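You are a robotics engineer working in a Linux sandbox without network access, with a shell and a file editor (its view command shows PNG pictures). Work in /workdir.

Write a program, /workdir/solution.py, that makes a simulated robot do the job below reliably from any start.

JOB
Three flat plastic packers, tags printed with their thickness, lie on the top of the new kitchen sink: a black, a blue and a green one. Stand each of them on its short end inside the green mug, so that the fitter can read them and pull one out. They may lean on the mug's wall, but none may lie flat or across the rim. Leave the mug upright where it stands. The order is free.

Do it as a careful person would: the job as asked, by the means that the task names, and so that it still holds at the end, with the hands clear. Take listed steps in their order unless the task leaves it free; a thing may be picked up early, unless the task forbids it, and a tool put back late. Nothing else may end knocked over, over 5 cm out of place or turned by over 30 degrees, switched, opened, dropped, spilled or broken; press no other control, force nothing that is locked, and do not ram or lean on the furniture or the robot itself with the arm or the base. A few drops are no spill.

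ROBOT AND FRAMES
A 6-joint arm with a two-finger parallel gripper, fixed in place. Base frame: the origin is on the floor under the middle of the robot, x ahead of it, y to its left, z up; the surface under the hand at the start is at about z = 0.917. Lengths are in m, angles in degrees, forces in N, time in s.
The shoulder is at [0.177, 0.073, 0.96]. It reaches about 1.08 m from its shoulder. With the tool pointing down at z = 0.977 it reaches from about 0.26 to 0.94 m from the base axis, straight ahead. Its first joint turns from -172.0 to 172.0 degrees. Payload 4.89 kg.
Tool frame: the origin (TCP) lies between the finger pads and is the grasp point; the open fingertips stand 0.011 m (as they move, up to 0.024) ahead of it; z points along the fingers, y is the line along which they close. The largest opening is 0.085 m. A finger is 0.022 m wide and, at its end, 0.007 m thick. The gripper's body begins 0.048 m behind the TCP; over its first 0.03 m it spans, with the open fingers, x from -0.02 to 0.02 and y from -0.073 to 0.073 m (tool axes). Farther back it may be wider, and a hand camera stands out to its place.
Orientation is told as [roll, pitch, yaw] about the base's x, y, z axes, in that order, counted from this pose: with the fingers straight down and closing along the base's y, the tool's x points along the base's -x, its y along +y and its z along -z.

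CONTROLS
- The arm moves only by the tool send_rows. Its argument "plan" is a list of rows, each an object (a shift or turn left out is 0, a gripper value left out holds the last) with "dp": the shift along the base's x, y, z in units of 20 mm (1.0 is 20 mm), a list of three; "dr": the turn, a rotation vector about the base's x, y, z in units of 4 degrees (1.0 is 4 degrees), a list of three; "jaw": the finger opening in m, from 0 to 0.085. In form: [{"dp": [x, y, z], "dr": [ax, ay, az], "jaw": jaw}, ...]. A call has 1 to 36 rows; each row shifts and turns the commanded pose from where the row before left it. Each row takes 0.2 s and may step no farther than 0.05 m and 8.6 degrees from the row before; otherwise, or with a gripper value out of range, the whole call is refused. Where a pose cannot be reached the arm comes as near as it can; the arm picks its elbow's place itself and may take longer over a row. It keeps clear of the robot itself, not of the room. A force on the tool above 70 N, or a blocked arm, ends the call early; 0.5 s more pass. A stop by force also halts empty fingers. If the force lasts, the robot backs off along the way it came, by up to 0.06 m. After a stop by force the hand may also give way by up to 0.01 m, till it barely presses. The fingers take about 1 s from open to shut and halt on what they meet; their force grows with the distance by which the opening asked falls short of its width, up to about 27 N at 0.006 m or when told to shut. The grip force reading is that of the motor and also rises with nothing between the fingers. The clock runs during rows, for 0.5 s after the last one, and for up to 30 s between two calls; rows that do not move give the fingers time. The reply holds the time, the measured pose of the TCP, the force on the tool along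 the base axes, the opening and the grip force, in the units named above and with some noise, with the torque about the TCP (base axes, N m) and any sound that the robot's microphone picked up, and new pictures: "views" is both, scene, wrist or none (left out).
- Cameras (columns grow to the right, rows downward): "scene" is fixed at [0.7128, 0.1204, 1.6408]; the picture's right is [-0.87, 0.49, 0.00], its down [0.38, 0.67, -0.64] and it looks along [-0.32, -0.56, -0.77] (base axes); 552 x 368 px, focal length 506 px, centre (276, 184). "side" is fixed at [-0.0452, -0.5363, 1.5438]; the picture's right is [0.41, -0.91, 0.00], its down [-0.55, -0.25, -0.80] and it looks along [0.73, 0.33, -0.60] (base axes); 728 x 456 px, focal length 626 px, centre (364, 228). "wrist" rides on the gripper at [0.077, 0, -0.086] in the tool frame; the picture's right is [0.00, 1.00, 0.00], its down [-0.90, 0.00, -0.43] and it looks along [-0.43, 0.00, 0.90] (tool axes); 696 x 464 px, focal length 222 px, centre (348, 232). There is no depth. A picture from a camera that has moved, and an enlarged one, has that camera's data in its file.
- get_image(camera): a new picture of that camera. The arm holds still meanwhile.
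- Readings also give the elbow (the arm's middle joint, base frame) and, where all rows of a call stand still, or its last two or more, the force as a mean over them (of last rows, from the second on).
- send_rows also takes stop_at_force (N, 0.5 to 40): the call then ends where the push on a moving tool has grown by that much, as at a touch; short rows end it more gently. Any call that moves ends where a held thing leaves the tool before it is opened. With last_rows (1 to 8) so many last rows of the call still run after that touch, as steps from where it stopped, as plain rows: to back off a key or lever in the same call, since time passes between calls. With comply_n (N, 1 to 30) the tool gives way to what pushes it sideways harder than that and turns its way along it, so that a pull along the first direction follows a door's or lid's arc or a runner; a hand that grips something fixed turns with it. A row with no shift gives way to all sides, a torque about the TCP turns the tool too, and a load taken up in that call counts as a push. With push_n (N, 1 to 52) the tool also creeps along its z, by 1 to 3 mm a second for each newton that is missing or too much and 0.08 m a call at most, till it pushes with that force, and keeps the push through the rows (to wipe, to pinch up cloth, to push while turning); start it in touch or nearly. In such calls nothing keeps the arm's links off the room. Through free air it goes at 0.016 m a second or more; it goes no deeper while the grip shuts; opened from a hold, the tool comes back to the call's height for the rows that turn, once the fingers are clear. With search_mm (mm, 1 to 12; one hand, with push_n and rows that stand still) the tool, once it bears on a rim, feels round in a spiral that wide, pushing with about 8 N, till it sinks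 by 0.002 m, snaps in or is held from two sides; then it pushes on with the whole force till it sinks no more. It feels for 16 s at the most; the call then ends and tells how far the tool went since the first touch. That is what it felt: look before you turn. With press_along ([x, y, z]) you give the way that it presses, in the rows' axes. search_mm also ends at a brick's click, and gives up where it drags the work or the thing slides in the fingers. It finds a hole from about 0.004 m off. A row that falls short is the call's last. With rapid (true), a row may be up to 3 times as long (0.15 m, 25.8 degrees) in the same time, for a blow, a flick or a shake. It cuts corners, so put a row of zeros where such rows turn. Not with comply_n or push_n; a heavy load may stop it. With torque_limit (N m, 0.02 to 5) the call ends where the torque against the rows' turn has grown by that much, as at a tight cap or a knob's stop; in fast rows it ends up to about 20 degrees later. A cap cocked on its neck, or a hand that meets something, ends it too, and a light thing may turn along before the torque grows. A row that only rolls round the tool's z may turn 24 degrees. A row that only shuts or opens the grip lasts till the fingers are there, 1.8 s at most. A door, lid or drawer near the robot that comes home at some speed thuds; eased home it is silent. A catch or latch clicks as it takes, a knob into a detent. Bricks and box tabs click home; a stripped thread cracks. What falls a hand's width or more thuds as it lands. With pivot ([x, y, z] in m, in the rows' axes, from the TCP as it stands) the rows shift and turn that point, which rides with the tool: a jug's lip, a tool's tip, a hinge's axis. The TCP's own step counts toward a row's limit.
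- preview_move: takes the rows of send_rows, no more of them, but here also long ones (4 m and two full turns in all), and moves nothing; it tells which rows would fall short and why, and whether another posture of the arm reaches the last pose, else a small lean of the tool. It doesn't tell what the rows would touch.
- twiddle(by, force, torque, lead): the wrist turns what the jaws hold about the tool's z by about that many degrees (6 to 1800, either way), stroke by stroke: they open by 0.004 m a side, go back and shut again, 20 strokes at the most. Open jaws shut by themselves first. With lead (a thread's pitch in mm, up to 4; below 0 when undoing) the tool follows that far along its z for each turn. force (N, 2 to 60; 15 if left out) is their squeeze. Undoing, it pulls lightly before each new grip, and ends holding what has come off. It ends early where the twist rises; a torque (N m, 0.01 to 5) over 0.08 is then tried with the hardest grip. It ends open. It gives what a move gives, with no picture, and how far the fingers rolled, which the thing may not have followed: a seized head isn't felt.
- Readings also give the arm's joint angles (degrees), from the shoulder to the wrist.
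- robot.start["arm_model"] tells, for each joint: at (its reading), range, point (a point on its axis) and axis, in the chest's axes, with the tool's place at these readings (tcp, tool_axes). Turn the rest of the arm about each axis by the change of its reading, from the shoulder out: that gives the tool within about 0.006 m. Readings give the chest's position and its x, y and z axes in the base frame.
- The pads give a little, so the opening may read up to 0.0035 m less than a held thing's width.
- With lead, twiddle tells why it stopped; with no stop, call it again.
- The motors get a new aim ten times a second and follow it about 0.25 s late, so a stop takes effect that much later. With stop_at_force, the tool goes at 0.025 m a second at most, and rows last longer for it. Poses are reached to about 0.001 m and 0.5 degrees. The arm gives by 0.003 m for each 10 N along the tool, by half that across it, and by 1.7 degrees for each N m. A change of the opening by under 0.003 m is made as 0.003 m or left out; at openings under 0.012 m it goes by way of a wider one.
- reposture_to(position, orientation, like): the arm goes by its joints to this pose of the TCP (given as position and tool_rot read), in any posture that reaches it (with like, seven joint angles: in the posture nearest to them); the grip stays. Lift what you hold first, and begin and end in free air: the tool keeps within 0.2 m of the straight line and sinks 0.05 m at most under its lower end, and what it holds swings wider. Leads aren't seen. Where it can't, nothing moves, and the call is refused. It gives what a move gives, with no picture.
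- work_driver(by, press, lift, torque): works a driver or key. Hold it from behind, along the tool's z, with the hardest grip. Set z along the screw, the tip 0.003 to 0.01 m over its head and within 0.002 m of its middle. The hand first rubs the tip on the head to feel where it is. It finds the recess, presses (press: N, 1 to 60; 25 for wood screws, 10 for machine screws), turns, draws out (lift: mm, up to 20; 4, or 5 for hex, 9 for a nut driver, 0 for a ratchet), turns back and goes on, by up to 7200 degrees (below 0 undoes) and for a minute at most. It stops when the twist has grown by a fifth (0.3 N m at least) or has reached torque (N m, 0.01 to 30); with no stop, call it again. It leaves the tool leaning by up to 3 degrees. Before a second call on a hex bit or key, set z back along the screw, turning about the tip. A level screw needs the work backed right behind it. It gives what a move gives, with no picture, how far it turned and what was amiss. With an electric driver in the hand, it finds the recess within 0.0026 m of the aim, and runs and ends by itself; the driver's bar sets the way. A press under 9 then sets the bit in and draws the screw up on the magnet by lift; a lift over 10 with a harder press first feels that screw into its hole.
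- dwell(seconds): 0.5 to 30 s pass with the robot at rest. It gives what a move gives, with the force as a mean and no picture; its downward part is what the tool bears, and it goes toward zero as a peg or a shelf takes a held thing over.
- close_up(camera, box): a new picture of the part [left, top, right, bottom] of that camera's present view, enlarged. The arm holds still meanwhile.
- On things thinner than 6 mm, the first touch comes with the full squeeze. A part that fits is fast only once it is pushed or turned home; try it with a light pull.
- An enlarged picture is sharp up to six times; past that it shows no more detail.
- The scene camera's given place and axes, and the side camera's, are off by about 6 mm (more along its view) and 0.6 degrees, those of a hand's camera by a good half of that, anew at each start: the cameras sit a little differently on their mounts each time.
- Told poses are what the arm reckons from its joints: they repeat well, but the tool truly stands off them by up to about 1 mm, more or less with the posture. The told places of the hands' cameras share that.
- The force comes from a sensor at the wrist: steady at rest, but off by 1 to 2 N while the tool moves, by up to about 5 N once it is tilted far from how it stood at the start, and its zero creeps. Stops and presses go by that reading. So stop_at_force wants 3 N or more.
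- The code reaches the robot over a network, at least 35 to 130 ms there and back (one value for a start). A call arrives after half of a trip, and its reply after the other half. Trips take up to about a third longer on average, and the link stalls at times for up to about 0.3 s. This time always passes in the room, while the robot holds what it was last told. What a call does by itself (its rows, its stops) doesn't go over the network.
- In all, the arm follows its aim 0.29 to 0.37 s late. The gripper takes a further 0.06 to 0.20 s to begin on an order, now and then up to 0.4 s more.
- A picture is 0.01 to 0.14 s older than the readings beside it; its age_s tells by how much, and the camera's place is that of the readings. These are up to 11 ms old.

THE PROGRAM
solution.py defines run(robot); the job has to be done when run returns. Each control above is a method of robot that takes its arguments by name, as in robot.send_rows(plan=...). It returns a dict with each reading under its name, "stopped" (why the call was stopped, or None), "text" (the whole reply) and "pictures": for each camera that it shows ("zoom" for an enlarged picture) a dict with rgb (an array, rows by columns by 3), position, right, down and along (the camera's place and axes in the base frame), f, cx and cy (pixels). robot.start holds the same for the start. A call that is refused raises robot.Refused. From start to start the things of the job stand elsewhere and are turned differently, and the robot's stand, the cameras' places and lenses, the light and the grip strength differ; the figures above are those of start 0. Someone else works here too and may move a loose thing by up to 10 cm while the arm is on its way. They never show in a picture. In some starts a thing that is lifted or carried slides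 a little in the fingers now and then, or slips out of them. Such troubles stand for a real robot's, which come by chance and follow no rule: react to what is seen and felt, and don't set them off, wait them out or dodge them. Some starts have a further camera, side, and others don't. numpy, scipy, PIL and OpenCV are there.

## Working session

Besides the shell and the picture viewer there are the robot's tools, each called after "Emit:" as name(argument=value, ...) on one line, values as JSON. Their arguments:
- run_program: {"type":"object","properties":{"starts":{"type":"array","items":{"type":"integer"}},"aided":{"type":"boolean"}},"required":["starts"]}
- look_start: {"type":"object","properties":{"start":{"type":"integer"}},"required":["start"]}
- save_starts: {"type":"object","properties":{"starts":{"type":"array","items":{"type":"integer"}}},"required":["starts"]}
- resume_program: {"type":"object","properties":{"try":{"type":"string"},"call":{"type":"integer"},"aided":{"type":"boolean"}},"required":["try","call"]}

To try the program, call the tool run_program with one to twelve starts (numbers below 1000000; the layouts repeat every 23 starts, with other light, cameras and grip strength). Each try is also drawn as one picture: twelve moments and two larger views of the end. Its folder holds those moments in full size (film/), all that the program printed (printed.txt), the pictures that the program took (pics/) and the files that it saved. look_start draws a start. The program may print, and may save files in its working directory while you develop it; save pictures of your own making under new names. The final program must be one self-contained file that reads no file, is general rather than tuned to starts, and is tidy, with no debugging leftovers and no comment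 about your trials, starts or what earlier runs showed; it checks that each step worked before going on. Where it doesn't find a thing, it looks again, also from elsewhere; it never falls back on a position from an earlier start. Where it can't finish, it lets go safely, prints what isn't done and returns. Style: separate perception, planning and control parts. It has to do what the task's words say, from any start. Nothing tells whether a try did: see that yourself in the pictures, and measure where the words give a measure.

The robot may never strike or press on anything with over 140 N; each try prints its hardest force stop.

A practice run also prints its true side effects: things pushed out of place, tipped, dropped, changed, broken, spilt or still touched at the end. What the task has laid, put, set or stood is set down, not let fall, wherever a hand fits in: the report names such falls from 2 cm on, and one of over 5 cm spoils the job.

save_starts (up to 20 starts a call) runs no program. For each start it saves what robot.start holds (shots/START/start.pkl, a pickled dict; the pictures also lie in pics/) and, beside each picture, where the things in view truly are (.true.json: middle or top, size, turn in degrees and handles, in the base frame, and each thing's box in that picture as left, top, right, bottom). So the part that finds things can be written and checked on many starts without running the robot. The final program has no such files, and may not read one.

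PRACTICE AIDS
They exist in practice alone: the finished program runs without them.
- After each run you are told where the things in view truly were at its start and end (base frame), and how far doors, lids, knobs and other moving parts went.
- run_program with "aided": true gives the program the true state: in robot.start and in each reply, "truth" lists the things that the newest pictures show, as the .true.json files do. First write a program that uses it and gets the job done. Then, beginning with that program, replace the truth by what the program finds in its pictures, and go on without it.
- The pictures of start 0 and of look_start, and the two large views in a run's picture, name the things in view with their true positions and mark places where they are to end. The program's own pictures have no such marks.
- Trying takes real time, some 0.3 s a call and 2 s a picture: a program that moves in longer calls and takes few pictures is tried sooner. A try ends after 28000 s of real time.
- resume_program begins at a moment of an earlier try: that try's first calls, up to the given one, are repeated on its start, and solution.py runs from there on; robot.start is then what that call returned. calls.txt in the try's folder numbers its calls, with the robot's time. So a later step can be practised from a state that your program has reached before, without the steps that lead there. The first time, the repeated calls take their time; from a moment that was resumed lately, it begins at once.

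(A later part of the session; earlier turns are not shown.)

Emit:
run_program(starts=[2,3,4,6,7,8,9,10,11,12,13,14], aided=true)

```text
start 2: the program ran to its end; ended at 170 s after 100 calls; force stops 0; side effects: none; picture: runs/005_start2/film.png
truly, at the start (base frame, m): six millimetre packer middle [0.514, -0.397, 0.92], turned -30.0 degrees; mug2 top [0.681, -0.415, 0.924], turned 95.0 degrees; five millimetre packer middle [0.501, -0.264, 0.919], turned -135.0 degrees; four millimetre packer middle [0.45, -0.189, 0.919], turned -168.0 degrees; hood visor middle [0.311, -0.703, 1.557], slid to 0.0 (shut 0.0, open 0.15)
truly, at the end (base frame, m): six millimetre packer middle [0.685, -0.418, 0.972], turned 146.0 degrees; mug2 top [0.681, -0.415, 0.924], turned 95.0 degrees; five millimetre packer middle [0.692, -0.423, 0.973], turned 146.0 degrees; four millimetre packer middle [0.699, -0.426, 0.973], turned -35.0 degrees; mug middle [0.68, -0.397, 0.964], turned 95.0 degrees
truly, parts that move: hood visor slides from 0 (shut) to 150 (open) mm: 0 at the start, 0 to 0 on the way, 0 at the end
-0.3, -0.4, -31.4] F [-0.8, 0.3, -1.0] w 0.028 28.4  
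   send_ 22 148.2 [0.6578, -0.4013, 1.1268] [0.4, -54.5, -31.8] F [-0.8, 0.4, -1.9] w 0.028 28.0  
entry black [('five', [0.693, -0.423, 0.973], 147.0, 74), ('four', [0.7, -0.426, 0.973], -33.0, 77), ('mug', [0.68, -0.397, 0.964], 95.0, 0), ('six ', [0.679, -0.414, 1.083], 94.0, 90)]
hold centre [ 0.6789 -0.4142  1.0828]
   send_ 2 149.3 [0.669, -0.4083, 1.1255] [-0.4, -54.6, -31.1] F [-0.4, 1.2, -1.4] w 0.028 28.4  
   send_ 15 153.0 [0.6812, -0.4162, 1.0733] [-0.1, -39.8, -31.4] F [0.5, 0.3, -1.8] w 0.028 28.2  
half black [('five', [0.693, -0.423, 0.973], 147.0, 74), ('four', [0.7, -0.426, 0.973], -33.0, 77), ('mug', [0.68, -0.397, 0.964], 95.0, 0), ('six ', [0.692, -0.423, 1.024], 149.0, 75)]
   send_ 12 156.2 [0.6723, -0.4095, 1.03] [-0.1, -39.3, -31.3] F [-0.2, 0.4, -1.6] w 0.028 28.1  
   dwell 0 157.2 [0.6723, -0.4094, 1.0301] [-0.1, -39.3, -31.3] F [-0.2, 0.3, -1.9] w 0.028 28.7  
   send_ 12 160.1 [0.6703, -0.4092, 1.0222] [0.6, -39.8, -31.7] F [-0.2, 0.5, -0.7] w 0.028 28.3 stopped in row 11: the force on the tool changed by as much as was asked; the commanded pose now lies on the row's line, as far along as the tool got 
   dwell 0 161.1 [0.6703, -0.4092, 1.0222] [0.6, -39.8, -31.8] F [-0.3, 0.3, -1.3] w 0.028 28.0  
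floor [ 0.6728 -0.4107  0.9243] [-0.1  0.   0.6]
down black [('five', [0.693, -0.423, 0.973], 147.0, 74), ('four', [0.7, -0.426, 0.973], -33.0, 77), ('mug', [0.68, -0.397, 0.964], 95.0, 0), ('six ', [0.681, -0.415, 0.973], 147.0, 75)]
   send_ 2 162.3 [0.6703, -0.4092, 1.0221] [-0.1, -39.8, -31.3] F [-0.3, 0.5, -1.6] w 0.028 28.4  
   dwell 0 163.3 [0.6704, -0.4091, 1.0221] [-0.1, -39.8, -31.3] F [-0.3, 0.3, -1.6] w 0.028 28.5  
   send_ 1 164.6 [0.6704, -0.4091, 1.0221] [-0.1, -39.8, -31.3] F [-0.5, 0.7, -1.4] w 0.0348 0.1  
   dwell 0 165.6 [0.6704, -0.4091, 1.0221] [-0.1, -39.8, -31.3] F [-0.1, 0.6, -1.5] w 0.0348 0.2  
   send_ 7 167.7 [0.6508, -0.3975, 1.0584] [-0.1, -39.8, -31.3] F [-1.1, 1.0, -1.5] w 0.0348 0.1  
   send_ 5 169.4 [0.6417, -0.3912, 1.1166] [0.1, -54.4, -31.6] F [0.4, 0.3, -2.6] w 0.0852 0.1  
after black [('five', [0.692, -0.423, 0.973], 146.0, 73), ('four', [0.699, -0.426, 0.973], -35.0, 76), ('mug', [0.68, -0.397, 0.964], 95.0, 0), ('six ', [0.685, -0.418, 0.972], 146.0, 70)]
end [('five', [0.692, -0.423, 0.973], 146.0, 73), ('four', [0.699, -0.426, 0.973], -35.0, 76), ('mug', [0.68, -0.397, 0.964], 95.0, 0), ('six ', [0.685, -0.418, 0.972], 146.0, 70)]

start 3: the program ran to its end; ended at 168 s after 99 calls; force stops 0; side effects: none; picture: runs/005_start3/film.png
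truly, at the start (base frame, m): six millimetre packer middle [0.532, -0.286, 0.92], turned 130.0 degrees; mug2 top [0.617, -0.512, 0.924], turned -36.0 degrees; five millimetre packer middle [0.487, -0.343, 0.919], turned 103.0 degrees; four millimetre packer middle [0.518, -0.208, 0.919], turned 140.0 degrees
truly, at the end (base frame, m): six millimetre packer middle [0.619, -0.513, 0.971], turned 144.0 degrees; mug2 top [0.617, -0.512, 0.924], turned -36.0 degrees; five millimetre packer middle [0.627, -0.518, 0.972], turned 145.0 degrees; four millimetre packer middle [0.633, -0.524, 0.973], turned 145.0 degrees; mug middle [0.631, -0.522, 0.964], turned -36.0 degrees
4], -36.0, 0), ('six ', [0.532, -0.285, 0.945], 130.0, 0)]
   send_ 31 145.9 [0.5963, -0.4949, 1.126] [0.1, -55.0, -39.8] F [2.0, 1.2, -0.2] w 0.028 22.5  
entry black [('five', [0.627, -0.518, 0.972], 144.0, 71), ('four', [0.633, -0.524, 0.973], 144.0, 76), ('mug', [0.631, -0.522, 0.964], -36.0, 0), ('six ', [0.614, -0.508, 1.082], 86.0, 90)]
hold centre [ 0.6134 -0.5091  1.0824]
   send_ 2 147.0 [0.6061, -0.5023, 1.1249] [0.0, -55.4, -39.8] F [1.6, 1.3, -0.3] w 0.028 22.6  
   send_ 15 150.7 [0.6172, -0.5127, 1.0731] [0.4, -40.2, -39.9] F [1.3, 0.5, 0.5] w 0.028 22.4  
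half black [('five', [0.627, -0.518, 0.972], 144.0, 71), ('four', [0.633, -0.524, 0.973], 144.0, 76), ('mug', [0.631, -0.522, 0.964], -36.0, 0), ('six ', [0.626, -0.519, 1.025], 139.0, 75)]
   send_ 12 153.9 [0.6091, -0.5046, 1.0292] [-0.2, -39.6, -39.5] F [1.9, 0.8, 0.6] w 0.028 22.7  
   dwell 0 155.0 [0.6091, -0.5045, 1.0292] [-0.2, -39.6, -39.5] F [1.8, 0.6, 0.5] w 0.028 22.7  
   send_ 12 157.8 [0.6066, -0.5037, 1.0206] [-0.2, -40.2, -39.5] F [1.8, 0.2, 0.4] w 0.028 22.6 stopped in row 12: the force on the tool changed by as much as was asked; the commanded pose now lies on the row's line, as far along as the tool got 
   dwell 0 158.9 [0.6066, -0.5037, 1.0206] [-0.3, -40.1, -39.5] F [2.0, 0.5, 0.1] w 0.028 23.2  
floor [ 0.6068 -0.5038  0.9236] [ 0.2 -0.1 -0.4]
down black [('five', [0.627, -0.518, 0.972], 144.0, 71), ('four', [0.633, -0.524, 0.973], 144.0, 76), ('mug', [0.631, -0.522, 0.964], -36.0, 0), ('six ', [0.615, -0.51, 0.973], 140.0, 75)]
   send_ 2 160.1 [0.6066, -0.5037, 1.0206] [-0.3, -40.1, -39.5] F [1.6, 0.4, 0.0] w 0.028 22.5  
   dwell 0 161.2 [0.6066, -0.5037, 1.0206] [-0.3, -40.1, -39.5] F [1.5, 0.2, 0.1] w 0.028 21.7  
   send_ 1 162.6 [0.6065, -0.5037, 1.0206] [0.4, -40.2, -39.9] F [1.3, 0.2, 0.6] w 0.0348 0.1  
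   dwell 0 163.7 [0.6065, -0.5037, 1.0206] [0.4, -40.2, -39.9] F [1.5, 0.2, 0.5] w 0.0348 0.0  
   send_ 7 165.8 [0.5893, -0.4896, 1.0572] [-0.3, -40.2, -39.5] F [1.8, 0.2, -0.7] w 0.0348 0.1  
   send_ 5 167.5 [0.5806, -0.4816, 1.1162] [0.4, -55.1, -40.1] F [2.2, 0.7, -0.4] w 0.0852 0.1  
after black [('five', [0.627, -0.518, 0.972], 145.0, 71), ('four', [0.633, -0.524, 0.973], 145.0, 75), ('mug', [0.631, -0.522, 0.964], -36.0, 0), ('six ', [0.619, -0.513, 0.971], 144.0, 68)]
end [('five', [0.627, -0.518, 0.972], 145.0, 71), ('four', [0.633, -0.524, 0.973], 145.0, 75), ('mug', [0.631, -0.522, 0.964], -36.0, 0), ('six ', [0.619, -0.513, 0.971], 144.0, 68)]

start 4: the program ran to its end; ended at 162 s after 99 calls; force stops 0; side effects: none; picture: runs/005_start4/film.png
truly, at the start (base frame, m): six millimetre packer middle [0.404, -0.299, 0.92], turned -126.0 degrees; mug2 top [0.621, -0.434, 0.924], turned 174.0 degrees; five millimetre packer middle [0.439, -0.371, 0.919], turned -154.0 degrees; four millimetre packer middle [0.514, -0.257, 0.919], turned 139.0 degrees; mug middle [0.603, -0.432, 0.964], turned 174.0 degrees; bar handle middle [0.785, -0.167, 1.43], turned -134.0 degrees
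truly, at the end (base frame, m): six millimetre packer middle [0.625, -0.435, 0.972], turned 148.0 degrees; mug2 top [0.621, -0.434, 0.924], turned 174.0 degrees; five millimetre packer middle [0.632, -0.441, 0.973], turned 150.0 degrees; four millimetre packer middle [0.641, -0.443, 0.973], turned 152.0 degrees; mug middle [0.603, -0.432, 0.964], turned 174.0 degrees; bar handle middle [0.785, -0.167, 1.43], turned -134.0 degrees
5] F [-1.3, -0.3, 1.2] w 0.0279 33.9  
   send_ 7 139.8 [0.6001, -0.4198, 1.1252] [0.3, -54.9, -35.3] F [-2.3, -0.1, 1.3] w 0.0279 33.1  
entry black [('five', [0.632, -0.441, 0.973], 150.0, 74), ('four', [0.641, -0.443, 0.973], 152.0, 78), ('mug', [0.603, -0.432, 0.964], 174.0, 0), ('six ', [0.619, -0.433, 1.081], -30.0, 90)]
hold centre [ 0.619  -0.433   1.0813]
   send_ 2 141.0 [0.6115, -0.4268, 1.1263] [0.3, -54.4, -35.2] F [-1.8, -0.7, 1.1] w 0.0279 33.2  
   send_ 15 144.7 [0.6239, -0.435, 1.0738] [-0.3, -39.7, -34.6] F [-0.7, 0.5, 1.0] w 0.0279 33.0  
half black [('five', [0.632, -0.441, 0.973], 150.0, 74), ('four', [0.641, -0.443, 0.973], 152.0, 78), ('mug', [0.603, -0.432, 0.964], 174.0, 0), ('six ', [0.632, -0.441, 1.025], 147.0, 75)]
   send_ 12 147.9 [0.6134, -0.4285, 1.0297] [-0.3, -39.7, -35.1] F [-0.9, -0.6, 1.2] w 0.0279 32.8  
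   dwell 0 149.0 [0.6135, -0.4285, 1.0296] [-0.3, -39.7, -35.1] F [-0.7, -0.7, 0.9] w 0.0279 33.3  
   send_ 12 151.8 [0.6125, -0.4269, 1.0216] [0.3, -40.1, -35.4] F [-1.0, 0.1, 1.4] w 0.0279 32.9 stopped in row 11: the force on the tool changed by as much as was asked; the commanded pose now lies on the row's line, as far along as the tool got 
   dwell 0 152.9 [0.6125, -0.4269, 1.0216] [0.3, -40.1, -35.4] F [-1.1, 0.2, 1.0] w 0.0279 32.9  
floor [ 0.6136 -0.4277  0.9241] [-0.4  0.9  0.1]
down black [('five', [0.632, -0.441, 0.973], 150.0, 74), ('four', [0.641, -0.443, 0.973], 152.0, 78), ('mug', [0.603, -0.432, 0.964], 174.0, 0), ('six ', [0.621, -0.433, 0.973], 145.0, 75)]
   send_ 2 154.1 [0.6125, -0.4269, 1.0216] [0.3, -40.1, -35.4] F [-1.2, 0.3, 1.0] w 0.0279 33.3  
   dwell 0 155.2 [0.6125, -0.4269, 1.0216] [0.3, -40.1, -35.4] F [-1.2, 0.5, 0.9] w 0.0279 33.4  
   send_ 1 156.3 [0.6126, -0.427, 1.0217] [0.2, -39.6, -35.4] F [-1.3, -0.4, 1.2] w 0.0348 0.0  
   dwell 0 157.4 [0.6126, -0.427, 1.0216] [0.2, -39.6, -35.4] F [-1.3, -0.4, 1.2] w 0.0348 0.1  
   send_ 7 159.5 [0.5946, -0.4146, 1.0586] [0.2, -39.6, -35.4] F [-0.6, -0.5, 0.5] w 0.0348 0.0  
   send_ 6 161.4 [0.584, -0.407, 1.1164] [-0.3, -54.8, -34.8] F [-1.7, -0.6, 1.8] w 0.0851 0.0  
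after black [('five', [0.632, -0.441, 0.973], 150.0, 74), ('four', [0.641, -0.443, 0.973], 152.0, 77), ('mug', [0.603, -0.432, 0.964], 174.0, 0), ('six ', [0.625, -0.435, 0.972], 148.0, 70)]
end [('five', [0.632, -0.441, 0.973], 150.0, 74), ('four', [0.641, -0.443, 0.973], 152.0, 77), ('mug', [0.603, -0.432, 0.964], 174.0, 0), ('six ', [0.625, -0.435, 0.972], 148.0, 70)]

start 6: the program ran to its end; ended at 49 s after 26 calls; force stops 0; side effects: none; picture: runs/005_start6/film.png
truly, at the start (base frame, m): six millimetre packer middle [0.559, -0.445, 0.92], turned -167.0 degrees; mug2 top [0.656, -0.559, 0.924], turned 9.0 degrees; five millimetre packer middle [0.544, -0.315, 0.919], turned 12.0 degrees; four millimetre packer middle [0.408, -0.337, 0.919], turned -14.0 degrees
truly, at the end (base frame, m): six millimetre packer middle [0.559, -0.445, 0.92], turned -167.0 degrees; mug2 top [0.656, -0.559, 0.924], turned 9.0 degrees; five millimetre packer middle [0.544, -0.315, 0.919], turned 12.0 degrees; four millimetre packer middle [0.434, -0.384, 0.919], turned -14.0 degrees; mug middle [0.673, -0.556, 0.964], turned 9.0 degrees
 [0.3919, -0.3732, 0.947] [0.1, 35.0, 166.3] F [4.3, 1.9, 4.7] w 0.0424 0.1  
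   dwell 0 26.6 [0.3919, -0.3732, 0.9469] [0.1, 35.0, 166.3] F [4.4, 2.2, 4.8] w 0.0424 0.0  
near green [('five', [0.544, -0.315, 0.919], 12.0, 0), ('four', [0.434, -0.384, 0.919], -14.0, 0), ('mug', [0.673, -0.556, 0.964], 9.0, 0), ('six ', [0.559, -0.445, 0.92], -167.0, 0)]
   send_ 11 27.9 [0.392, -0.3727, 0.9459] [0.0, 35.0, 166.1] F [3.5, 2.3, 2.3] w 0.0424 0.1 stopped in row 3: the force on the tool changed by as much as was asked; the commanded pose now lies on the row's line, as far along as the tool got 
   dwell 0 28.9 [0.3919, -0.3728, 0.9462] [-0.1, 35.1, 165.8] F [5.4, 1.7, 2.5] w 0.0421 0.0  
touch green [ 0.39563906 -0.37374214  0.92158335] [ 1.  -0.5 -2.3] 0.9210773522599175
   send_ 2 30.1 [0.3918, -0.3736, 0.947] [0.1, 34.7, 166.0] F [4.2, 2.9, 1.3] w 0.0421 0.0  
   dwell 0 31.1 [0.3918, -0.3736, 0.947] [0.1, 34.7, 166.0] F [4.2, 3.0, 1.8] w 0.0421 0.1  
   send_ 1 32.5 [0.391, -0.3738, 0.9474] [0.1, 34.7, 166.0] F [2.0, 1.2, 1.6] w 0.02 0.0  
   dwell 0 33.5 [0.3909, -0.3738, 0.9474] [0.1, 34.7, 165.9] F [1.9, 1.3, 1.7] w 0.02 0.1  
   send_ 5 35.2 [0.3907, -0.3738, 0.9723] [0.1, 34.7, 166.0] F [1.7, 0.9, 1.8] w 0.02 0.1  
lift green [('five', [0.544, -0.315, 0.919], 12.0, 0), ('four', [0.434, -0.384, 0.919], -14.0, 0), ('mug', [0.673, -0.556, 0.964], 9.0, 0), ('six ', [0.559, -0.445, 0.92], -167.0, 0)]
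   send_ 36 43.3 [0.5011, -0.3637, 1.039] [0.0, -24.4, -40.3] F [0.7, 1.2, 2.2] w 0.02 0.0  
   send_ 18 47.6 [0.6318, -0.5386, 1.1265] [0.4, -55.3, -41.1] F [0.4, 3.0, 3.9] w 0.02 0.0  
entry green [('five', [0.544, -0.315, 0.919], 12.0, 0), ('four', [0.434, -0.384, 0.919], -14.0, 0), ('mug', [0.673, -0.556, 0.964], 9.0, 0), ('six ', [0.559, -0.445, 0.92], -167.0, 0)]
LOST time_s: 47.6
position: [0.6318, -0.5386, 1.1265]
tool_rot: [0.4, -55.3, -41.1]
contact_force: [0.4, 3.0, 3.9]
wrist_torque: [0.14, 0.29, -0.31]
gripper_width: 0.02
grasp_force: 0.0
joint angles: [-57.4, 22.1, 0.0, 93.7, 170.0, 76.2, -9.4]
elbow: [0.1519, -0.1308, 1.3541]
joints allow a turn about the tool's z of: [180.0, -160.0]
chest position: [0.0, 0.0, 0.96]
chest axes: [[1.0, 0.0, 0.0], [0.0, 1.0, 0.0], [0.0, 0.0, 1.0]]
lost [('five', [0.544, -0.315, 0.919], 12.0, 0), ('four', [0.434, -0.384, 0.919], -14.0, 0), ('mug', [0.673, -0.556, 0.964], 9.0, 0), ('six ', [0.559, -0.445, 0.92], -167.0, 0)]
   dwell 0 48.8 [0.6316, -0.5385, 1.1264] [0.4, -55.4, -41.2] F [0.5, 3.1, 3.7] w 0.02 0.1

start 7: the program ran to its end; ended at 184 s after 103 calls; force stops 0; side effects: none; picture: runs/005_start7/film.png
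truly, at the start (base frame, m): six millimetre packer middle [0.758, -0.43, 0.92], turned -73.0 degrees; mug2 top [0.592, -0.503, 0.924], turned -59.0 degrees; five millimetre packer middle [0.569, -0.31, 0.919], turned 47.0 degrees; four millimetre packer middle [0.46, -0.298, 0.919], turned 158.0 degrees; mug middle [0.601, -0.518, 0.964], turned -59.0 degrees
truly, at the end (base frame, m): six millimetre packer middle [0.594, -0.506, 0.972], turned 139.0 degrees; mug2 top [0.592, -0.503, 0.924], turned -59.0 degrees; five millimetre packer middle [0.602, -0.51, 0.972], turned -42.0 degrees; four millimetre packer middle [0.608, -0.517, 0.973], turned 138.0 degrees; mug middle [0.601, -0.518, 0.964], turned -59.0 degrees
0.1, -18.5, -40.1] F [1.3, -2.0, -0.3] w 0.0279 26.3  
   send_ 17 162.0 [0.5712, -0.4856, 1.1251] [0.1, -55.2, -40.7] F [1.3, -2.4, 0.5] w 0.0279 26.2  
entry black [('five', [0.602, -0.51, 0.972], -42.0, 73), ('four', [0.608, -0.517, 0.973], 139.0, 77), ('mug', [0.601, -0.518, 0.964], -59.0, 0), ('six ', [0.588, -0.501, 1.082], -125.0, 90)]
hold centre [ 0.5884 -0.5003  1.081 ]
   send_ 2 163.3 [0.5817, -0.4928, 1.1268] [0.1, -55.2, -40.6] F [1.2, -3.5, 0.4] w 0.0279 26.2  
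   send_ 15 167.1 [0.593, -0.5031, 1.073] [-0.2, -40.1, -40.3] F [1.1, -3.0, 0.8] w 0.0279 26.7  
half black [('five', [0.602, -0.51, 0.972], -42.0, 73), ('four', [0.608, -0.517, 0.973], 139.0, 77), ('mug', [0.601, -0.518, 0.964], -59.0, 0), ('six ', [0.601, -0.511, 1.025], 143.0, 75)]
   send_ 12 170.4 [0.5843, -0.4954, 1.0298] [0.0, -40.4, -40.7] F [1.7, -3.2, -0.2] w 0.0279 26.7  
   dwell 0 171.5 [0.5844, -0.4954, 1.03] [0.0, -40.4, -40.7] F [1.6, -3.1, -0.1] w 0.0279 26.2  
   send_ 12 174.4 [0.5824, -0.4949, 1.0213] [0.0, -40.5, -40.7] F [1.9, -3.3, 0.9] w 0.0279 26.4 stopped in row 11: the force on the tool changed by as much as was asked; the commanded pose now lies on the row's line, as far along as the tool got 
   dwell 0 175.5 [0.5824, -0.4948, 1.0213] [0.0, -40.4, -40.7] F [1.7, -3.1, 0.1] w 0.0279 26.4  
floor [ 0.5829 -0.4953  0.9238] [0.1 0.  0.2]
down black [('five', [0.602, -0.51, 0.972], -42.0, 73), ('four', [0.608, -0.517, 0.973], 138.0, 77), ('mug', [0.601, -0.518, 0.964], -59.0, 0), ('six ', [0.59, -0.502, 0.973], 142.0, 75)]
   send_ 2 176.8 [0.5824, -0.4948, 1.0213] [0.0, -40.4, -40.7] F [1.6, -3.0, 0.0] w 0.0279 26.2  
   dwell 0 177.9 [0.5824, -0.4948, 1.0213] [0.0, -40.4, -40.7] F [1.7, -3.0, 0.1] w 0.0279 26.2  
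   send_ 1 179.1 [0.5824, -0.4948, 1.0213] [0.0, -40.4, -40.7] F [1.4, -2.9, -0.1] w 0.0347 0.0  
   dwell 0 180.2 [0.5824, -0.4948, 1.0213] [0.0, -40.4, -40.7] F [1.7, -2.9, 0.0] w 0.0347 0.0  
   send_ 7 182.3 [0.5651, -0.4793, 1.0574] [0.0, -40.4, -40.7] F [1.8, -3.0, -0.2] w 0.0347 0.0  
   send_ 5 184.1 [0.557, -0.472, 1.117] [0.1, -54.7, -40.8] F [1.7, -3.0, 0.2] w 0.0853 0.0  
after black [('five', [0.602, -0.51, 0.972], -42.0, 73), ('four', [0.608, -0.517, 0.973], 138.0, 77), ('mug', [0.601, -0.518, 0.964], -59.0, 0), ('six ', [0.594, -0.506, 0.972], 139.0, 69)]
end [('five', [0.602, -0.51, 0.972], -42.0, 73), ('four', [0.608, -0.517, 0.973], 138.0, 77), ('mug', [0.601, -0.518, 0.964], -59.0, 0), ('six ', [0.594, -0.506, 0.972], 139.0, 69)]

start 8: the program ran to its end; ended at 40 s after 25 calls; force stops 0; side effects: none; picture: runs/005_start8/film.png
truly, at the start (base frame, m): six millimetre packer middle [0.645, -0.407, 0.92], turned 130.0 degrees; mug2 top [0.763, -0.501, 0.924], turned -111.0 degrees; five millimetre packer middle [0.579, -0.267, 0.919], turned -86.0 degrees; four millimetre packer middle [0.479, -0.25, 0.919], turned -145.0 degrees
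truly, at the end (base frame, m): six millimetre packer middle [0.645, -0.407, 0.92], turned 130.0 degrees; mug2 top [0.763, -0.501, 0.924], turned -111.0 degrees; five millimetre packer middle [0.579, -0.267, 0.919], turned -86.0 degrees; four millimetre packer middle [0.552, -0.324, 0.923], turned -133.0 degrees; mug middle [0.757, -0.518, 0.964], turned -111.0 degrees
 [0.9, 0.0, 0.9] w 0.0422 0.1  
near green [('five', [0.579, -0.267, 0.919], -86.0, 0), ('four', [0.508, -0.345, 0.919], -144.0, 0), ('mug', [0.757, -0.518, 0.964], -111.0, 0), ('six ', [0.645, -0.407, 0.92], 130.0, 0)]
   send_ 9 27.9 [0.4725, -0.3704, 0.9414] [-0.1, 34.9, -143.9] F [0.3, -0.2, 1.2] w 0.0422 0.0 stopped in row 7: the force on the tool changed by as much as was asked; the commanded pose now lies on the row's line, as far along as the tool got 
   dwell 0 29.0 [0.4725, -0.3704, 0.9414] [-0.1, 34.9, -143.9] F [0.5, 0.1, 1.0] w 0.0422 0.0  
touch green [ 0.47554389 -0.3681757   0.91677004] [-0.4  0.1  0.1] 0.9167920425209616
   send_ 2 30.0 [0.4723, -0.3715, 0.9425] [0.4, 35.2, -144.2] F [0.6, 0.2, 0.9] w 0.0422 0.0  
   dwell 0 31.1 [0.4724, -0.3715, 0.9424] [0.4, 35.2, -144.2] F [0.7, 0.0, 0.7] w 0.0422 0.1  
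   send_ 1 33.2 [0.4723, -0.3715, 0.9427] [0.4, 35.2, -144.2] F [0.7, 0.1, 0.6] w 0.0281 42.2  
   dwell 0 34.2 [0.4723, -0.3715, 0.9427] [0.4, 35.2, -144.2] F [0.7, 0.0, 0.5] w 0.0281 42.8  
   send_ 5 35.9 [0.4723, -0.3707, 0.9676] [-0.5, 35.3, -144.7] F [0.5, 0.2, 0.0] w 0.0281 42.4  
lift green [('five', [0.579, -0.267, 0.919], -86.0, 0), ('four', [0.508, -0.344, 0.944], -143.0, 1), ('mug', [0.757, -0.518, 0.964], -111.0, 0), ('six ', [0.645, -0.407, 0.92], 130.0, 0)]
   send_ 36 39.0 [0.5578, -0.3278, 1.0174] [0.0, -0.1, -117.2] F [-0.1, 0.1, 0.2] w 0.0196 0.1 stopped in row 12: the held thing left the tool; the commanded pose is now the measured one 
entry green [('five', [0.579, -0.267, 0.919], -86.0, 0), ('four', [0.552, -0.324, 0.923], -133.0, 5), ('mug', [0.757, -0.518, 0.964], -111.0, 0), ('six ', [0.645, -0.407, 0.92], 130.0, 0)]
LOST time_s: 39.0
position: [0.5578, -0.3278, 1.0174]
tool_rot: [0.0, -0.1, -117.2]
contact_force: [-0.1, 0.1, 0.2]
wrist_torque: [-0.01, 0.01, 0.0]
gripper_width: 0.0196
grasp_force: 0.1
joint angles: [-46.3, 14.3, 0.0, 92.4, 106.7, 90.1, 70.9]
elbow: [0.1379, -0.071, 1.3718]
joints allow a turn about the tool's z of: [100.0, -240.0]
chest position: [0.0001, 0.0001, 0.96]
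chest axes: [[1.0, 0.0, 0.0], [0.0, 1.0, 0.0], [0.0, 0.0, 1.0]]
stopped in row 12: the held thing left the tool; the commanded pose is now the measured one
lost [('five', [0.579, -0.267, 0.919], -86.0, 0), ('four', [0.552, -0.324, 0.923], -133.0, 5), ('mug', [0.757, -0.518, 0.964], -111.0, 0), ('six ', [0.645, -0.407, 0.92], 130.0, 0)]
   dwell 0 40.3 [0.5583, -0.3277, 1.0178] [0.0, -0.1, -117.3] F [0.0, 0.1, 0.2] w 0.0196 0.1

start 9: the program ran to its end; ended at 54 s after 26 calls; force stops 0; side effects: none; picture: runs/005_start9/film.png
truly, at the start (base frame, m): six millimetre packer middle [0.572, -0.384, 0.92], turned -66.0 degrees; mug2 top [0.706, -0.454, 0.924], turned -75.0 degrees; five millimetre packer middle [0.518, -0.307, 0.919], turned 55.0 degrees; four millimetre packer middle [0.497, -0.409, 0.919], turned 136.0 degrees
truly, at the end (base frame, m): six millimetre packer middle [0.572, -0.384, 0.92], turned -66.0 degrees; mug2 top [0.706, -0.454, 0.924], turned -75.0 degrees; five millimetre packer middle [0.518, -0.307, 0.919], turned 55.0 degrees; four millimetre packer middle [0.474, -0.367, 0.919], turned 136.0 degrees; mug middle [0.71, -0.471, 0.964], turned -75.0 degrees
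[0.2, 35.2, 136.1] F [1.7, -0.1, 2.4] w 0.0423 0.0  
   dwell 0 29.0 [0.4435, -0.336, 0.9462] [0.1, 35.2, 136.1] F [1.2, 0.0, 2.1] w 0.0423 0.0  
near green [('five', [0.518, -0.307, 0.919], 55.0, 0), ('four', [0.474, -0.367, 0.919], 136.0, 0), ('mug', [0.71, -0.471, 0.964], -75.0, 0), ('six ', [0.572, -0.384, 0.92], -66.0, 0)]
   send_ 10 30.5 [0.4436, -0.3356, 0.9457] [0.0, 35.1, 136.0] F [0.9, 0.8, 0.2] w 0.0421 0.1 stopped in row 4: the force on the tool changed by as much as was asked; the commanded pose now lies on the row's line, as far along as the tool got 
   dwell 0 31.7 [0.4432, -0.336, 0.946] [-0.1, 35.1, 135.9] F [1.2, 1.5, 0.4] w 0.0421 0.2  
touch green [ 0.44597174 -0.33868061  0.92138335] [ 0.   1.5 -1.7] 0.9210093522599174
   send_ 2 32.9 [0.443, -0.3368, 0.9476] [-0.1, 34.6, 135.9] F [1.9, 0.8, -0.4] w 0.0421 0.1  
   dwell 0 34.0 [0.443, -0.3368, 0.9476] [-0.1, 34.6, 135.9] F [1.8, 1.3, -0.4] w 0.0421 0.1  
   send_ 1 35.4 [0.4422, -0.3376, 0.9476] [0.5, 34.7, 136.3] F [0.1, -0.2, -0.4] w 0.02 0.1  
   dwell 0 36.5 [0.4422, -0.3376, 0.9476] [0.5, 34.7, 136.3] F [0.3, -0.4, -0.8] w 0.02 0.0  
   send_ 5 38.3 [0.4426, -0.3369, 0.9726] [-0.1, 34.6, 135.9] F [-1.0, 0.0, -1.1] w 0.02 0.0  
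lift green [('five', [0.518, -0.307, 0.919], 55.0, 0), ('four', [0.474, -0.367, 0.919], 136.0, 0), ('mug', [0.71, -0.471, 0.964], -75.0, 0), ('six ', [0.572, -0.384, 0.92], -66.0, 0)]
   send_ 36 46.5 [0.5078, -0.3581, 1.0204] [-0.1, -0.1, -45.6] F [-0.1, -0.3, 0.8] w 0.02 0.0  
   send_ 24 52.1 [0.68, -0.4362, 1.1246] [0.0, -54.9, -32.6] F [-0.4, -1.4, -1.5] w 0.02 0.0  
entry green [('five', [0.518, -0.307, 0.919], 55.0, 0), ('four', [0.474, -0.367, 0.919], 136.0, 0), ('mug', [0.71, -0.471, 0.964], -75.0, 0), ('six ', [0.572, -0.384, 0.92], -66.0, 0)]
LOST time_s: 52.1
position: [0.68, -0.4362, 1.1246]
tool_rot: [0.0, -54.9, -32.6]
contact_force: [-0.4, -1.4, -1.5]
wrist_torque: [-0.04, -0.18, 0.27]
gripper_width: 0.02
grasp_force: 0.0
joint angles: [-49.9, 18.7, 0.0, 98.5, 170.9, 75.9, -10.2]
elbow: [0.1531, -0.0998, 1.3629]
joints allow a turn about the tool's z of: [180.0, -160.0]
chest position: [0.0001, 0.0, 0.9602]
chest axes: [[1.0, 0.0, 0.0], [0.0, 1.0, 0.0], [0.0, 0.0, 1.0]]
lost [('five', [0.518, -0.307, 0.919], 55.0, 0), ('four', [0.474, -0.367, 0.919], 136.0, 0), ('mug', [0.71, -0.471, 0.964], -75.0, 0), ('six ', [0.572, -0.384, 0.92], -66.0, 0)]
   dwell 0 53.5 [0.6799, -0.4363, 1.1247] [0.0, -55.0, -32.6] F [-0.2, -1.6, -1.3] w 0.02 0.0

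start 10: the program ran to its end; ended at 176 s after 102 calls; force stops 0; side effects: none; picture: runs/005_start10/film.png
truly, at the start (base frame, m): six millimetre packer middle [0.665, -0.472, 0.92], turned 169.0 degrees; mug2 top [0.633, -0.589, 0.924], turned 124.0 degrees; five millimetre packer middle [0.523, -0.429, 0.919], turned 30.0 degrees; four millimetre packer middle [0.417, -0.365, 0.919], turned -34.0 degrees
truly, at the end (base frame, m): six millimetre packer middle [0.631, -0.598, 0.972], turned -44.0 degrees; mug2 top [0.633, -0.589, 0.924], turned 124.0 degrees; five millimetre packer middle [0.642, -0.599, 0.973], turned -45.0 degrees; four millimetre packer middle [0.649, -0.605, 0.974], turned -44.0 degrees; mug middle [0.623, -0.574, 0.964], turned 124.0 degrees
0.9, -0.8, -2.1] w 0.0287 24.2  
   send_ 17 155.4 [0.6145, -0.5726, 1.1247] [-0.6, -55.5, -42.3] F [0.2, -2.0, -3.1] w 0.0287 24.7  
entry black [('five', [0.642, -0.599, 0.973], -45.0, 74), ('four', [0.649, -0.605, 0.974], -44.0, 79), ('mug', [0.623, -0.574, 0.964], 124.0, 0), ('six ', [0.629, -0.591, 1.08], 53.0, 90)]
hold centre [ 0.6313 -0.5881  1.0821]
   send_ 2 156.6 [0.6242, -0.5799, 1.1246] [0.5, -55.2, -43.3] F [0.1, -2.8, -2.9] w 0.0287 24.9  
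   send_ 15 160.3 [0.635, -0.5915, 1.072] [0.1, -40.5, -42.7] F [0.5, -1.9, -2.2] w 0.0287 25.0  
half black [('five', [0.642, -0.599, 0.973], -45.0, 74), ('four', [0.649, -0.605, 0.974], -44.0, 79), ('mug', [0.623, -0.574, 0.964], 124.0, 0), ('six ', [0.641, -0.601, 1.023], -24.0, 75)]
   send_ 12 163.4 [0.6263, -0.5835, 1.0291] [-0.3, -39.8, -42.4] F [0.8, -2.5, -2.7] w 0.0284 24.1  
   dwell 0 164.5 [0.6263, -0.5835, 1.0292] [-0.3, -39.9, -42.4] F [0.6, -2.5, -2.7] w 0.0284 24.2  
   send_ 12 166.4 [0.6254, -0.5822, 1.0232] [0.1, -40.5, -43.2] F [0.4, -1.9, -1.1] w 0.0284 24.1 stopped in row 7: the force on the tool changed by as much as was asked; the commanded pose now lies on the row's line, as far along as the tool got 
   dwell 0 167.5 [0.6254, -0.5822, 1.0232] [0.1, -40.5, -43.2] F [0.3, -1.6, -1.5] w 0.0284 25.3  
floor [ 0.6263 -0.583   0.927 ] [-0.3  0.9  1.2]
down black [('five', [0.642, -0.599, 0.973], -45.0, 74), ('four', [0.649, -0.605, 0.974], -44.0, 79), ('mug', [0.623, -0.574, 0.964], 124.0, 0), ('six ', [0.631, -0.592, 0.974], -25.0, 75)]
   send_ 2 168.7 [0.6254, -0.5822, 1.0232] [0.1, -40.5, -43.2] F [0.2, -1.5, -1.5] w 0.0284 24.3  
   dwell 0 169.7 [0.6254, -0.5822, 1.0233] [0.1, -40.5, -43.2] F [0.0, -1.5, -1.5] w 0.0284 24.9  
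   send_ 1 171.4 [0.6254, -0.5822, 1.0232] [0.1, -40.5, -43.2] F [0.4, -1.5, -1.6] w 0.0353 0.1  
   dwell 0 172.5 [0.6254, -0.5822, 1.0232] [0.1, -40.5, -43.2] F [0.2, -1.5, -1.4] w 0.0353 0.0  
   send_ 7 174.6 [0.6088, -0.5661, 1.0603] [0.1, -40.5, -43.2] F [0.8, -1.3, -3.2] w 0.0353 0.1  
   send_ 5 176.2 [0.6001, -0.5585, 1.1145] [-0.1, -55.4, -42.3] F [0.1, -2.1, -2.8] w 0.0851 0.0  
after black [('five', [0.642, -0.599, 0.973], -45.0, 74), ('four', [0.649, -0.605, 0.974], -44.0, 79), ('mug', [0.623, -0.574, 0.964], 124.0, 0), ('six ', [0.631, -0.598, 0.972], -44.0, 71)]
end [('five', [0.642, -0.599, 0.973], -45.0, 74), ('four', [0.649, -0.605, 0.974], -44.0, 79), ('mug', [0.623, -0.574, 0.964], 124.0, 0), ('six ', [0.631, -0.598, 0.972], -44.0, 71)]

start 11: the program crashed; ended at 46 s after 29 calls; force stops 0; side effects: packer10 is still touched; picture: runs/005_start11/film.png
truly, at the start (base frame, m): six millimetre packer middle [0.484, -0.328, 0.92], turned -46.0 degrees; mug2 top [0.608, -0.438, 0.924], turned -151.0 degrees; five millimetre packer middle [0.538, -0.242, 0.919], turned 3.0 degrees; four millimetre packer middle [0.385, -0.282, 0.919], turned 134.0 degrees
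truly, at the end (base frame, m): six millimetre packer middle [0.484, -0.328, 0.92], turned -46.0 degrees; five millimetre packer middle [0.538, -0.242, 0.919], turned 3.0 degrees; four millimetre packer middle [0.635, -0.456, 1.062], turned -34.0 degrees; mug middle [0.593, -0.447, 0.964], turned -151.0 degrees
.3, -1.0, 0.5] w 0.0281 37.0  
lift green [('five', [0.538, -0.242, 0.919], 3.0, 0), ('four', [0.395, -0.214, 0.944], 135.0, 0), ('mug', [0.593, -0.447, 0.964], -151.0, 0), ('six ', [0.484, -0.328, 0.92], -46.0, 0)]
   send_ 30 41.0 [0.5893, -0.4218, 1.1255] [-0.2, -55.0, -35.7] F [1.3, 0.5, -0.7] w 0.0281 37.5  
entry green [('five', [0.538, -0.242, 0.919], 3.0, 0), ('four', [0.611, -0.438, 1.081], -37.0, 95), ('mug', [0.593, -0.447, 0.964], -151.0, 0), ('six ', [0.484, -0.328, 0.92], -46.0, 0)]
hold centre [ 0.6089 -0.4359  1.0823]
   send_ 2 42.2 [0.6109, -0.4392, 1.1251] [0.1, -54.5, -36.0] F [1.4, 0.7, 0.1] w 0.0281 36.7  
   send_ 15 44.2 [0.616, -0.4427, 1.1081] [-0.3, -50.9, -35.7] F [1.7, 0.1, 1.0] w 0.0281 37.1 stopped in row 7: the force on the tool changed by as much as was asked; the commanded pose now lies on the row's line, as far along as the tool got 
half green [('five', [0.538, -0.242, 0.919], 3.0, 0), ('four', [0.635, -0.457, 1.062], -48.0, 91), ('mug', [0.593, -0.447, 0.964], -151.0, 0), ('six ', [0.484, -0.328, 0.92], -46.0, 0)]
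   send_ 12 45.3 [0.6157, -0.4426, 1.1082] [-0.1, -50.5, -35.9] F [1.0, 0.9, 0.9] w 0.0281 37.7 stopped in row 1: the force on the tool changed by as much as was asked; the commanded pose now lies on the row's line, as far along as the tool got 
   dwell 0 46.4 [0.6157, -0.4426, 1.1082] [-0.1, -50.6, -35.9] F [1.3, 1.0, 0.2] w 0.0281 37.3  
Traceback (most recent call last):
  File "solution.py", line 609, in run
    try: job(robot)
         ~~~^^^^^^^
  File "solution.py", line 652, in job
    hand.follow(insertion(hold,mug,az,slot,np.arange(0.006,-0.005,-0.001)),guard=TOUCH_FORCE); f=hand.rest()-f0
    ~~~~~~~~~~~^^^^^^^^^^^^^^^^^^^^^^^^^^^^^^^^^^^^^^^^^^^^^^^^^^^^^^^^^^^^^^^^^^^^^^^^^^^^^^
  File "solution.py", line 551, in follow
    self.reply = self.robot.send_rows(plan=self.rows(leg, opening), **options)
                 ~~~~~~~~~~~~~~~~~~~~^^^^^^^^^^^^^^^^^^^^^^^^^^^^^^^^^^^^^^^^^
  File "solution.py", line 600, in g
    r=f(**kw); s.note(r)
Refused: row 1 steps farther than a row can; nothing moved

start 12: the program ran to its end; ended at 174 s after 102 calls; force stops 0; side effects: none; picture: runs/005_start12/film.png
truly, at the start (base frame, m): six millimetre packer middle [0.576, -0.452, 0.92], turned -117.0 degrees; five millimetre packer middle [0.672, -0.382, 0.919], turned -148.0 degrees; four millimetre packer middle [0.552, -0.316, 0.919], turned 59.0 degrees
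truly, at the end (base frame, m): six millimetre packer middle [0.779, -0.492, 0.972], turned -32.0 degrees; mug2 top [0.775, -0.489, 0.924], turned -114.0 degrees; five millimetre packer middle [0.79, -0.498, 0.973], turned -32.0 degrees; four millimetre packer middle [0.794, -0.501, 0.973], turned 148.0 degrees; mug middle [0.768, -0.506, 0.964], turned -114.0 degrees
-32.3] F [-2.9, -0.6, 1.7] w 0.028 38.3  
   send_ 7 152.9 [0.7507, -0.4731, 1.125] [0.0, -55.3, -32.3] F [-3.2, -0.7, 2.3] w 0.028 38.1  
entry black [('five', [0.79, -0.498, 0.973], -32.0, 78), ('four', [0.794, -0.501, 0.973], 148.0, 78), ('mug', [0.768, -0.506, 0.964], -114.0, 0), ('six ', [0.773, -0.487, 1.081], 66.0, 90)]
hold centre [ 0.7729 -0.4871  1.0818]
   send_ 2 154.1 [0.762, -0.4798, 1.1255] [0.0, -55.3, -32.2] F [-3.5, -0.5, 2.1] w 0.028 38.4  
   send_ 15 157.9 [0.7745, -0.4878, 1.0741] [-0.2, -40.8, -32.1] F [-2.7, -1.2, 1.4] w 0.028 37.1  
half black [('five', [0.79, -0.498, 0.973], -32.0, 78), ('four', [0.794, -0.501, 0.973], 148.0, 78), ('mug', [0.768, -0.506, 0.964], -114.0, 0), ('six ', [0.787, -0.496, 1.024], -32.0, 76)]
   send_ 12 161.1 [0.7651, -0.4815, 1.029] [0.1, -40.1, -32.2] F [-2.3, -0.4, 1.8] w 0.028 37.2  
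   dwell 0 162.1 [0.7651, -0.4815, 1.0291] [0.1, -40.1, -32.2] F [-2.5, -0.4, 1.8] w 0.028 36.5  
   send_ 12 164.6 [0.7632, -0.4809, 1.0233] [0.4, -40.6, -32.4] F [-2.4, -0.6, 2.4] w 0.028 36.7 stopped in row 10: the force on the tool changed by as much as was asked; the commanded pose now lies on the row's line, as far along as the tool got 
   dwell 0 165.7 [0.7632, -0.4809, 1.0233] [0.4, -40.5, -32.4] F [-2.5, -0.5, 1.8] w 0.028 36.8  
floor [ 0.7669 -0.4832  0.9257] [ 0.  -0.1  0. ]
down black [('five', [0.79, -0.498, 0.973], -32.0, 78), ('four', [0.794, -0.501, 0.973], 148.0, 78), ('mug', [0.768, -0.506, 0.964], -114.0, 0), ('six ', [0.775, -0.488, 0.973], -33.0, 76)]
   send_ 2 166.8 [0.7631, -0.4808, 1.0233] [-0.2, -40.8, -32.0] F [-2.3, -0.5, 1.8] w 0.028 36.3  
   dwell 0 167.9 [0.7632, -0.4808, 1.0233] [-0.2, -40.8, -32.0] F [-2.7, -0.2, 1.6] w 0.028 36.5  
   send_ 1 169.2 [0.7632, -0.4808, 1.0233] [-0.5, -40.3, -31.8] F [-2.6, -0.5, 1.6] w 0.0353 0.1  
   dwell 0 170.3 [0.7632, -0.4808, 1.0233] [-0.5, -40.3, -31.8] F [-2.7, -0.6, 1.5] w 0.0353 0.2  
   send_ 7 172.4 [0.7434, -0.4686, 1.06] [0.4, -40.5, -32.4] F [-2.1, -0.6, 0.9] w 0.0353 0.1  
   send_ 5 174.1 [0.7344, -0.4626, 1.1152] [-0.4, -55.4, -32.2] F [-3.0, -1.1, 1.4] w 0.0851 0.1  
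after black [('five', [0.79, -0.498, 0.973], -32.0, 78), ('four', [0.794, -0.501, 0.973], 148.0, 78), ('mug', [0.768, -0.506, 0.964], -114.0, 0), ('six ', [0.779, -0.492, 0.972], -32.0, 70)]
end [('five', [0.79, -0.498, 0.973], -32.0, 78), ('four', [0.794, -0.501, 0.973], 148.0, 78), ('mug', [0.768, -0.506, 0.964], -114.0, 0), ('six ', [0.779, -0.492, 0.972], -32.0, 70)]

start 13: the program ran to its end; ended at 166 s after 100 calls; force stops 0; side effects: none; picture: runs/005_start13/film.png
truly, at the start (base frame, m): six millimetre packer middle [0.549, -0.384, 0.92], turned 67.0 degrees; mug2 top [0.62, -0.444, 0.924], turned -56.0 degrees; five millimetre packer middle [0.405, -0.333, 0.919], turned -30.0 degrees; four millimetre packer middle [0.434, -0.257, 0.919], turned 2.0 degrees; mug middle [0.629, -0.459, 0.964], turned -56.0 degrees
truly, at the end (base frame, m): six millimetre packer middle [0.622, -0.447, 0.972], turned -35.0 degrees; mug2 top [0.62, -0.444, 0.924], turned -56.0 degrees; five millimetre packer middle [0.631, -0.454, 0.973], turned -35.0 degrees; four millimetre packer middle [0.637, -0.457, 0.973], turned 145.0 degrees; mug middle [0.629, -0.459, 0.964], turned -56.0 degrees
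6, -55.4, -35.0] F [0.0, 2.0, -0.7] w 0.0281 20.5  
   send_ 9 143.7 [0.598, -0.4286, 1.1257] [0.1, -55.1, -35.6] F [0.2, 1.7, -0.7] w 0.0281 20.1  
entry black [('five', [0.631, -0.453, 0.973], -31.0, 76), ('four', [0.637, -0.457, 0.973], 145.0, 77), ('mug', [0.629, -0.459, 0.964], -56.0, 0), ('six ', [0.616, -0.442, 1.084], -161.0, 90)]
hold centre [ 0.6162 -0.4416  1.0821]
   send_ 2 145.0 [0.608, -0.4357, 1.1251] [0.1, -55.1, -35.6] F [0.1, 1.8, -0.4] w 0.0281 20.6  
   send_ 15 148.7 [0.6209, -0.4455, 1.0737] [0.0, -39.9, -35.7] F [0.4, 1.4, 0.6] w 0.0281 20.5  
half black [('five', [0.631, -0.453, 0.973], -31.0, 76), ('four', [0.637, -0.457, 0.973], 145.0, 77), ('mug', [0.629, -0.459, 0.964], -56.0, 0), ('six ', [0.63, -0.452, 1.027], -36.0, 75)]
   send_ 12 151.9 [0.6111, -0.438, 1.0283] [0.0, -39.9, -35.7] F [0.5, 1.7, 0.2] w 0.0281 20.4  
   dwell 0 153.0 [0.6111, -0.438, 1.0284] [0.0, -39.9, -35.7] F [0.6, 1.4, -0.1] w 0.0281 20.8  
   send_ 12 156.2 [0.6087, -0.4362, 1.0195] [-0.2, -40.5, -35.2] F [0.7, 1.4, 0.7] w 0.0281 19.9 stopped in row 12: the force on the tool changed by as much as was asked; the commanded pose now lies on the row's line, as far along as the tool got 
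   dwell 0 157.3 [0.6086, -0.4361, 1.0195] [-0.2, -40.5, -35.3] F [0.5, 1.5, 0.5] w 0.0281 20.5  
floor [ 0.6093 -0.4366  0.9226] [-0.1  0.1  0.6]
down black [('five', [0.631, -0.453, 0.973], -31.0, 76), ('four', [0.637, -0.457, 0.973], 145.0, 77), ('mug', [0.629, -0.459, 0.964], -56.0, 0), ('six ', [0.618, -0.443, 0.973], -35.0, 75)]
   send_ 2 158.5 [0.6086, -0.4361, 1.0195] [-0.1, -40.5, -35.3] F [0.6, 1.6, 0.3] w 0.0281 20.6  
   dwell 0 159.6 [0.6087, -0.4361, 1.0195] [-0.1, -40.5, -35.3] F [0.6, 1.7, 0.1] w 0.0281 20.5  
   send_ 1 160.9 [0.6086, -0.4361, 1.0195] [-0.1, -40.5, -35.3] F [0.6, 1.5, 0.1] w 0.0353 0.0  
   dwell 0 162.0 [0.6087, -0.4361, 1.0195] [-0.1, -40.5, -35.3] F [0.6, 1.4, 0.3] w 0.0353 0.0  
   send_ 7 164.2 [0.5901, -0.4227, 1.0567] [-0.2, -40.5, -35.3] F [0.3, 1.3, -0.6] w 0.0353 0.1  
   send_ 5 165.9 [0.5817, -0.4179, 1.1154] [0.7, -55.0, -35.9] F [0.5, 2.1, -0.7] w 0.085 0.1  
after black [('five', [0.631, -0.454, 0.973], -35.0, 75), ('four', [0.637, -0.457, 0.973], 145.0, 77), ('mug', [0.629, -0.459, 0.964], -56.0, 0), ('six ', [0.622, -0.447, 0.972], -35.0, 69)]
end [('five', [0.631, -0.454, 0.973], -35.0, 75), ('four', [0.637, -0.457, 0.973], 145.0, 77), ('mug', [0.629, -0.459, 0.964], -56.0, 0), ('six ', [0.622, -0.447, 0.972], -35.0, 69)]

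start 14: the program ran to its end; ended at 92 s after 53 calls; force stops 0; side effects: none; picture: runs/005_start14/film.png
truly, at the start (base frame, m): six millimetre packer middle [0.595, -0.392, 0.92], turned 42.0 degrees; five millimetre packer middle [0.554, -0.315, 0.919], turned -47.0 degrees; four millimetre packer middle [0.438, -0.292, 0.919], turned -73.0 degrees
truly, at the end (base frame, m): six millimetre packer middle [0.595, -0.392, 0.92], turned 42.0 degrees; mug2 top [0.702, -0.522, 0.924], turned -26.0 degrees; five millimetre packer middle [0.556, -0.316, 0.919], turned -47.0 degrees; four millimetre packer middle [0.72, -0.535, 0.973], turned -35.0 degrees; mug middle [0.718, -0.53, 0.964], turned -26.0 degrees
5, 34.9, -47.1] F [-1.4, -0.4, 0.7] w 0.0425 0.0  
   dwell 0 74.3 [0.5842, -0.3467, 0.9456] [-0.5, 34.9, -47.1] F [-1.6, -0.5, 0.4] w 0.0425 0.2  
near blue [('five', [0.554, -0.315, 0.919], -47.0, 0), ('four', [0.72, -0.535, 0.973], -35.0, 78), ('mug', [0.718, -0.53, 0.964], -26.0, 0), ('six ', [0.595, -0.392, 0.92], 42.0, 0)]
   send_ 9 76.5 [0.584, -0.3465, 0.9415] [0.1, 34.8, -47.3] F [-0.3, 0.1, -0.4] w 0.0425 0.0 stopped in row 8: the force on the tool changed by as much as was asked; the commanded pose now lies on the row's line, as far along as the tool got 
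   dwell 0 77.6 [0.584, -0.3465, 0.9416] [0.1, 34.7, -47.3] F [-0.5, 0.0, -0.7] w 0.0425 0.0  
touch blue [ 0.58150436 -0.34379011  0.91695703] [ 1.1  0.5 -1.1] 0.9167150328901028
   send_ 2 78.6 [0.5841, -0.3466, 0.9426] [0.3, 35.2, -46.7] F [0.3, -0.2, -0.3] w 0.0425 0.1  
   dwell 0 79.7 [0.5841, -0.3466, 0.9426] [0.3, 35.2, -46.7] F [0.0, -0.3, -0.2] w 0.0425 0.1  
   send_ 1 81.5 [0.5841, -0.3467, 0.943] [0.3, 35.2, -46.7] F [-0.2, -0.8, -0.3] w 0.0281 37.9  
   dwell 0 82.5 [0.5841, -0.3467, 0.943] [0.3, 35.2, -46.7] F [-0.2, -0.6, -0.3] w 0.0281 38.1  
   send_ 5 83.9 [0.5843, -0.3468, 0.9676] [-0.2, 35.2, -47.0] F [-1.5, -0.6, -1.0] w 0.0204 0.0 stopped in row 5: the held thing left the tool; the commanded pose is now the measured one 
lift blue [('five', [0.556, -0.316, 0.919], -47.0, 0), ('four', [0.72, -0.535, 0.973], -35.0, 78), ('mug', [0.718, -0.53, 0.964], -26.0, 0), ('six ', [0.595, -0.392, 0.92], 42.0, 0)]
   send_ 31 90.8 [0.68, -0.5062, 1.1261] [-0.2, -54.4, -36.4] F [-0.3, 2.4, 2.0] w 0.0204 0.0  
entry blue [('five', [0.556, -0.316, 0.919], -47.0, 0), ('four', [0.72, -0.535, 0.973], -35.0, 78), ('mug', [0.718, -0.53, 0.964], -26.0, 0), ('six ', [0.595, -0.392, 0.92], 42.0, 0)]
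LOST time_s: 90.8
position: [0.68, -0.5062, 1.1261]
tool_rot: [-0.2, -54.4, -36.4]
contact_force: [-0.3, 2.4, 2.0]
wrist_torque: [-0.13, 0.24, -0.25]
gripper_width: 0.0204
grasp_force: 0.0
joint angles: [-52.9, 23.9, 0.0, 90.6, 167.7, 76.8, -9.8]
elbow: [0.1691, -0.1332, 1.3491]
joints allow a turn about the tool's z of: [180.0, -160.0]
chest position: [-0.0, 0.0, 0.96]
chest axes: [[1.0, 0.0, 0.0], [0.0, 1.0, 0.0], [0.0, 0.0, 1.0]]
lost [('five', [0.556, -0.316, 0.919], -47.0, 0), ('four', [0.72, -0.535, 0.973], -35.0, 78), ('mug', [0.718, -0.53, 0.964], -26.0, 0), ('six ', [0.595, -0.392, 0.92], 42.0, 0)]
   dwell 0 92.0 [0.68, -0.5061, 1.126] [-0.1, -54.5, -36.4] F [-0.3, 2.4, 1.7] w 0.0204 0.0
```

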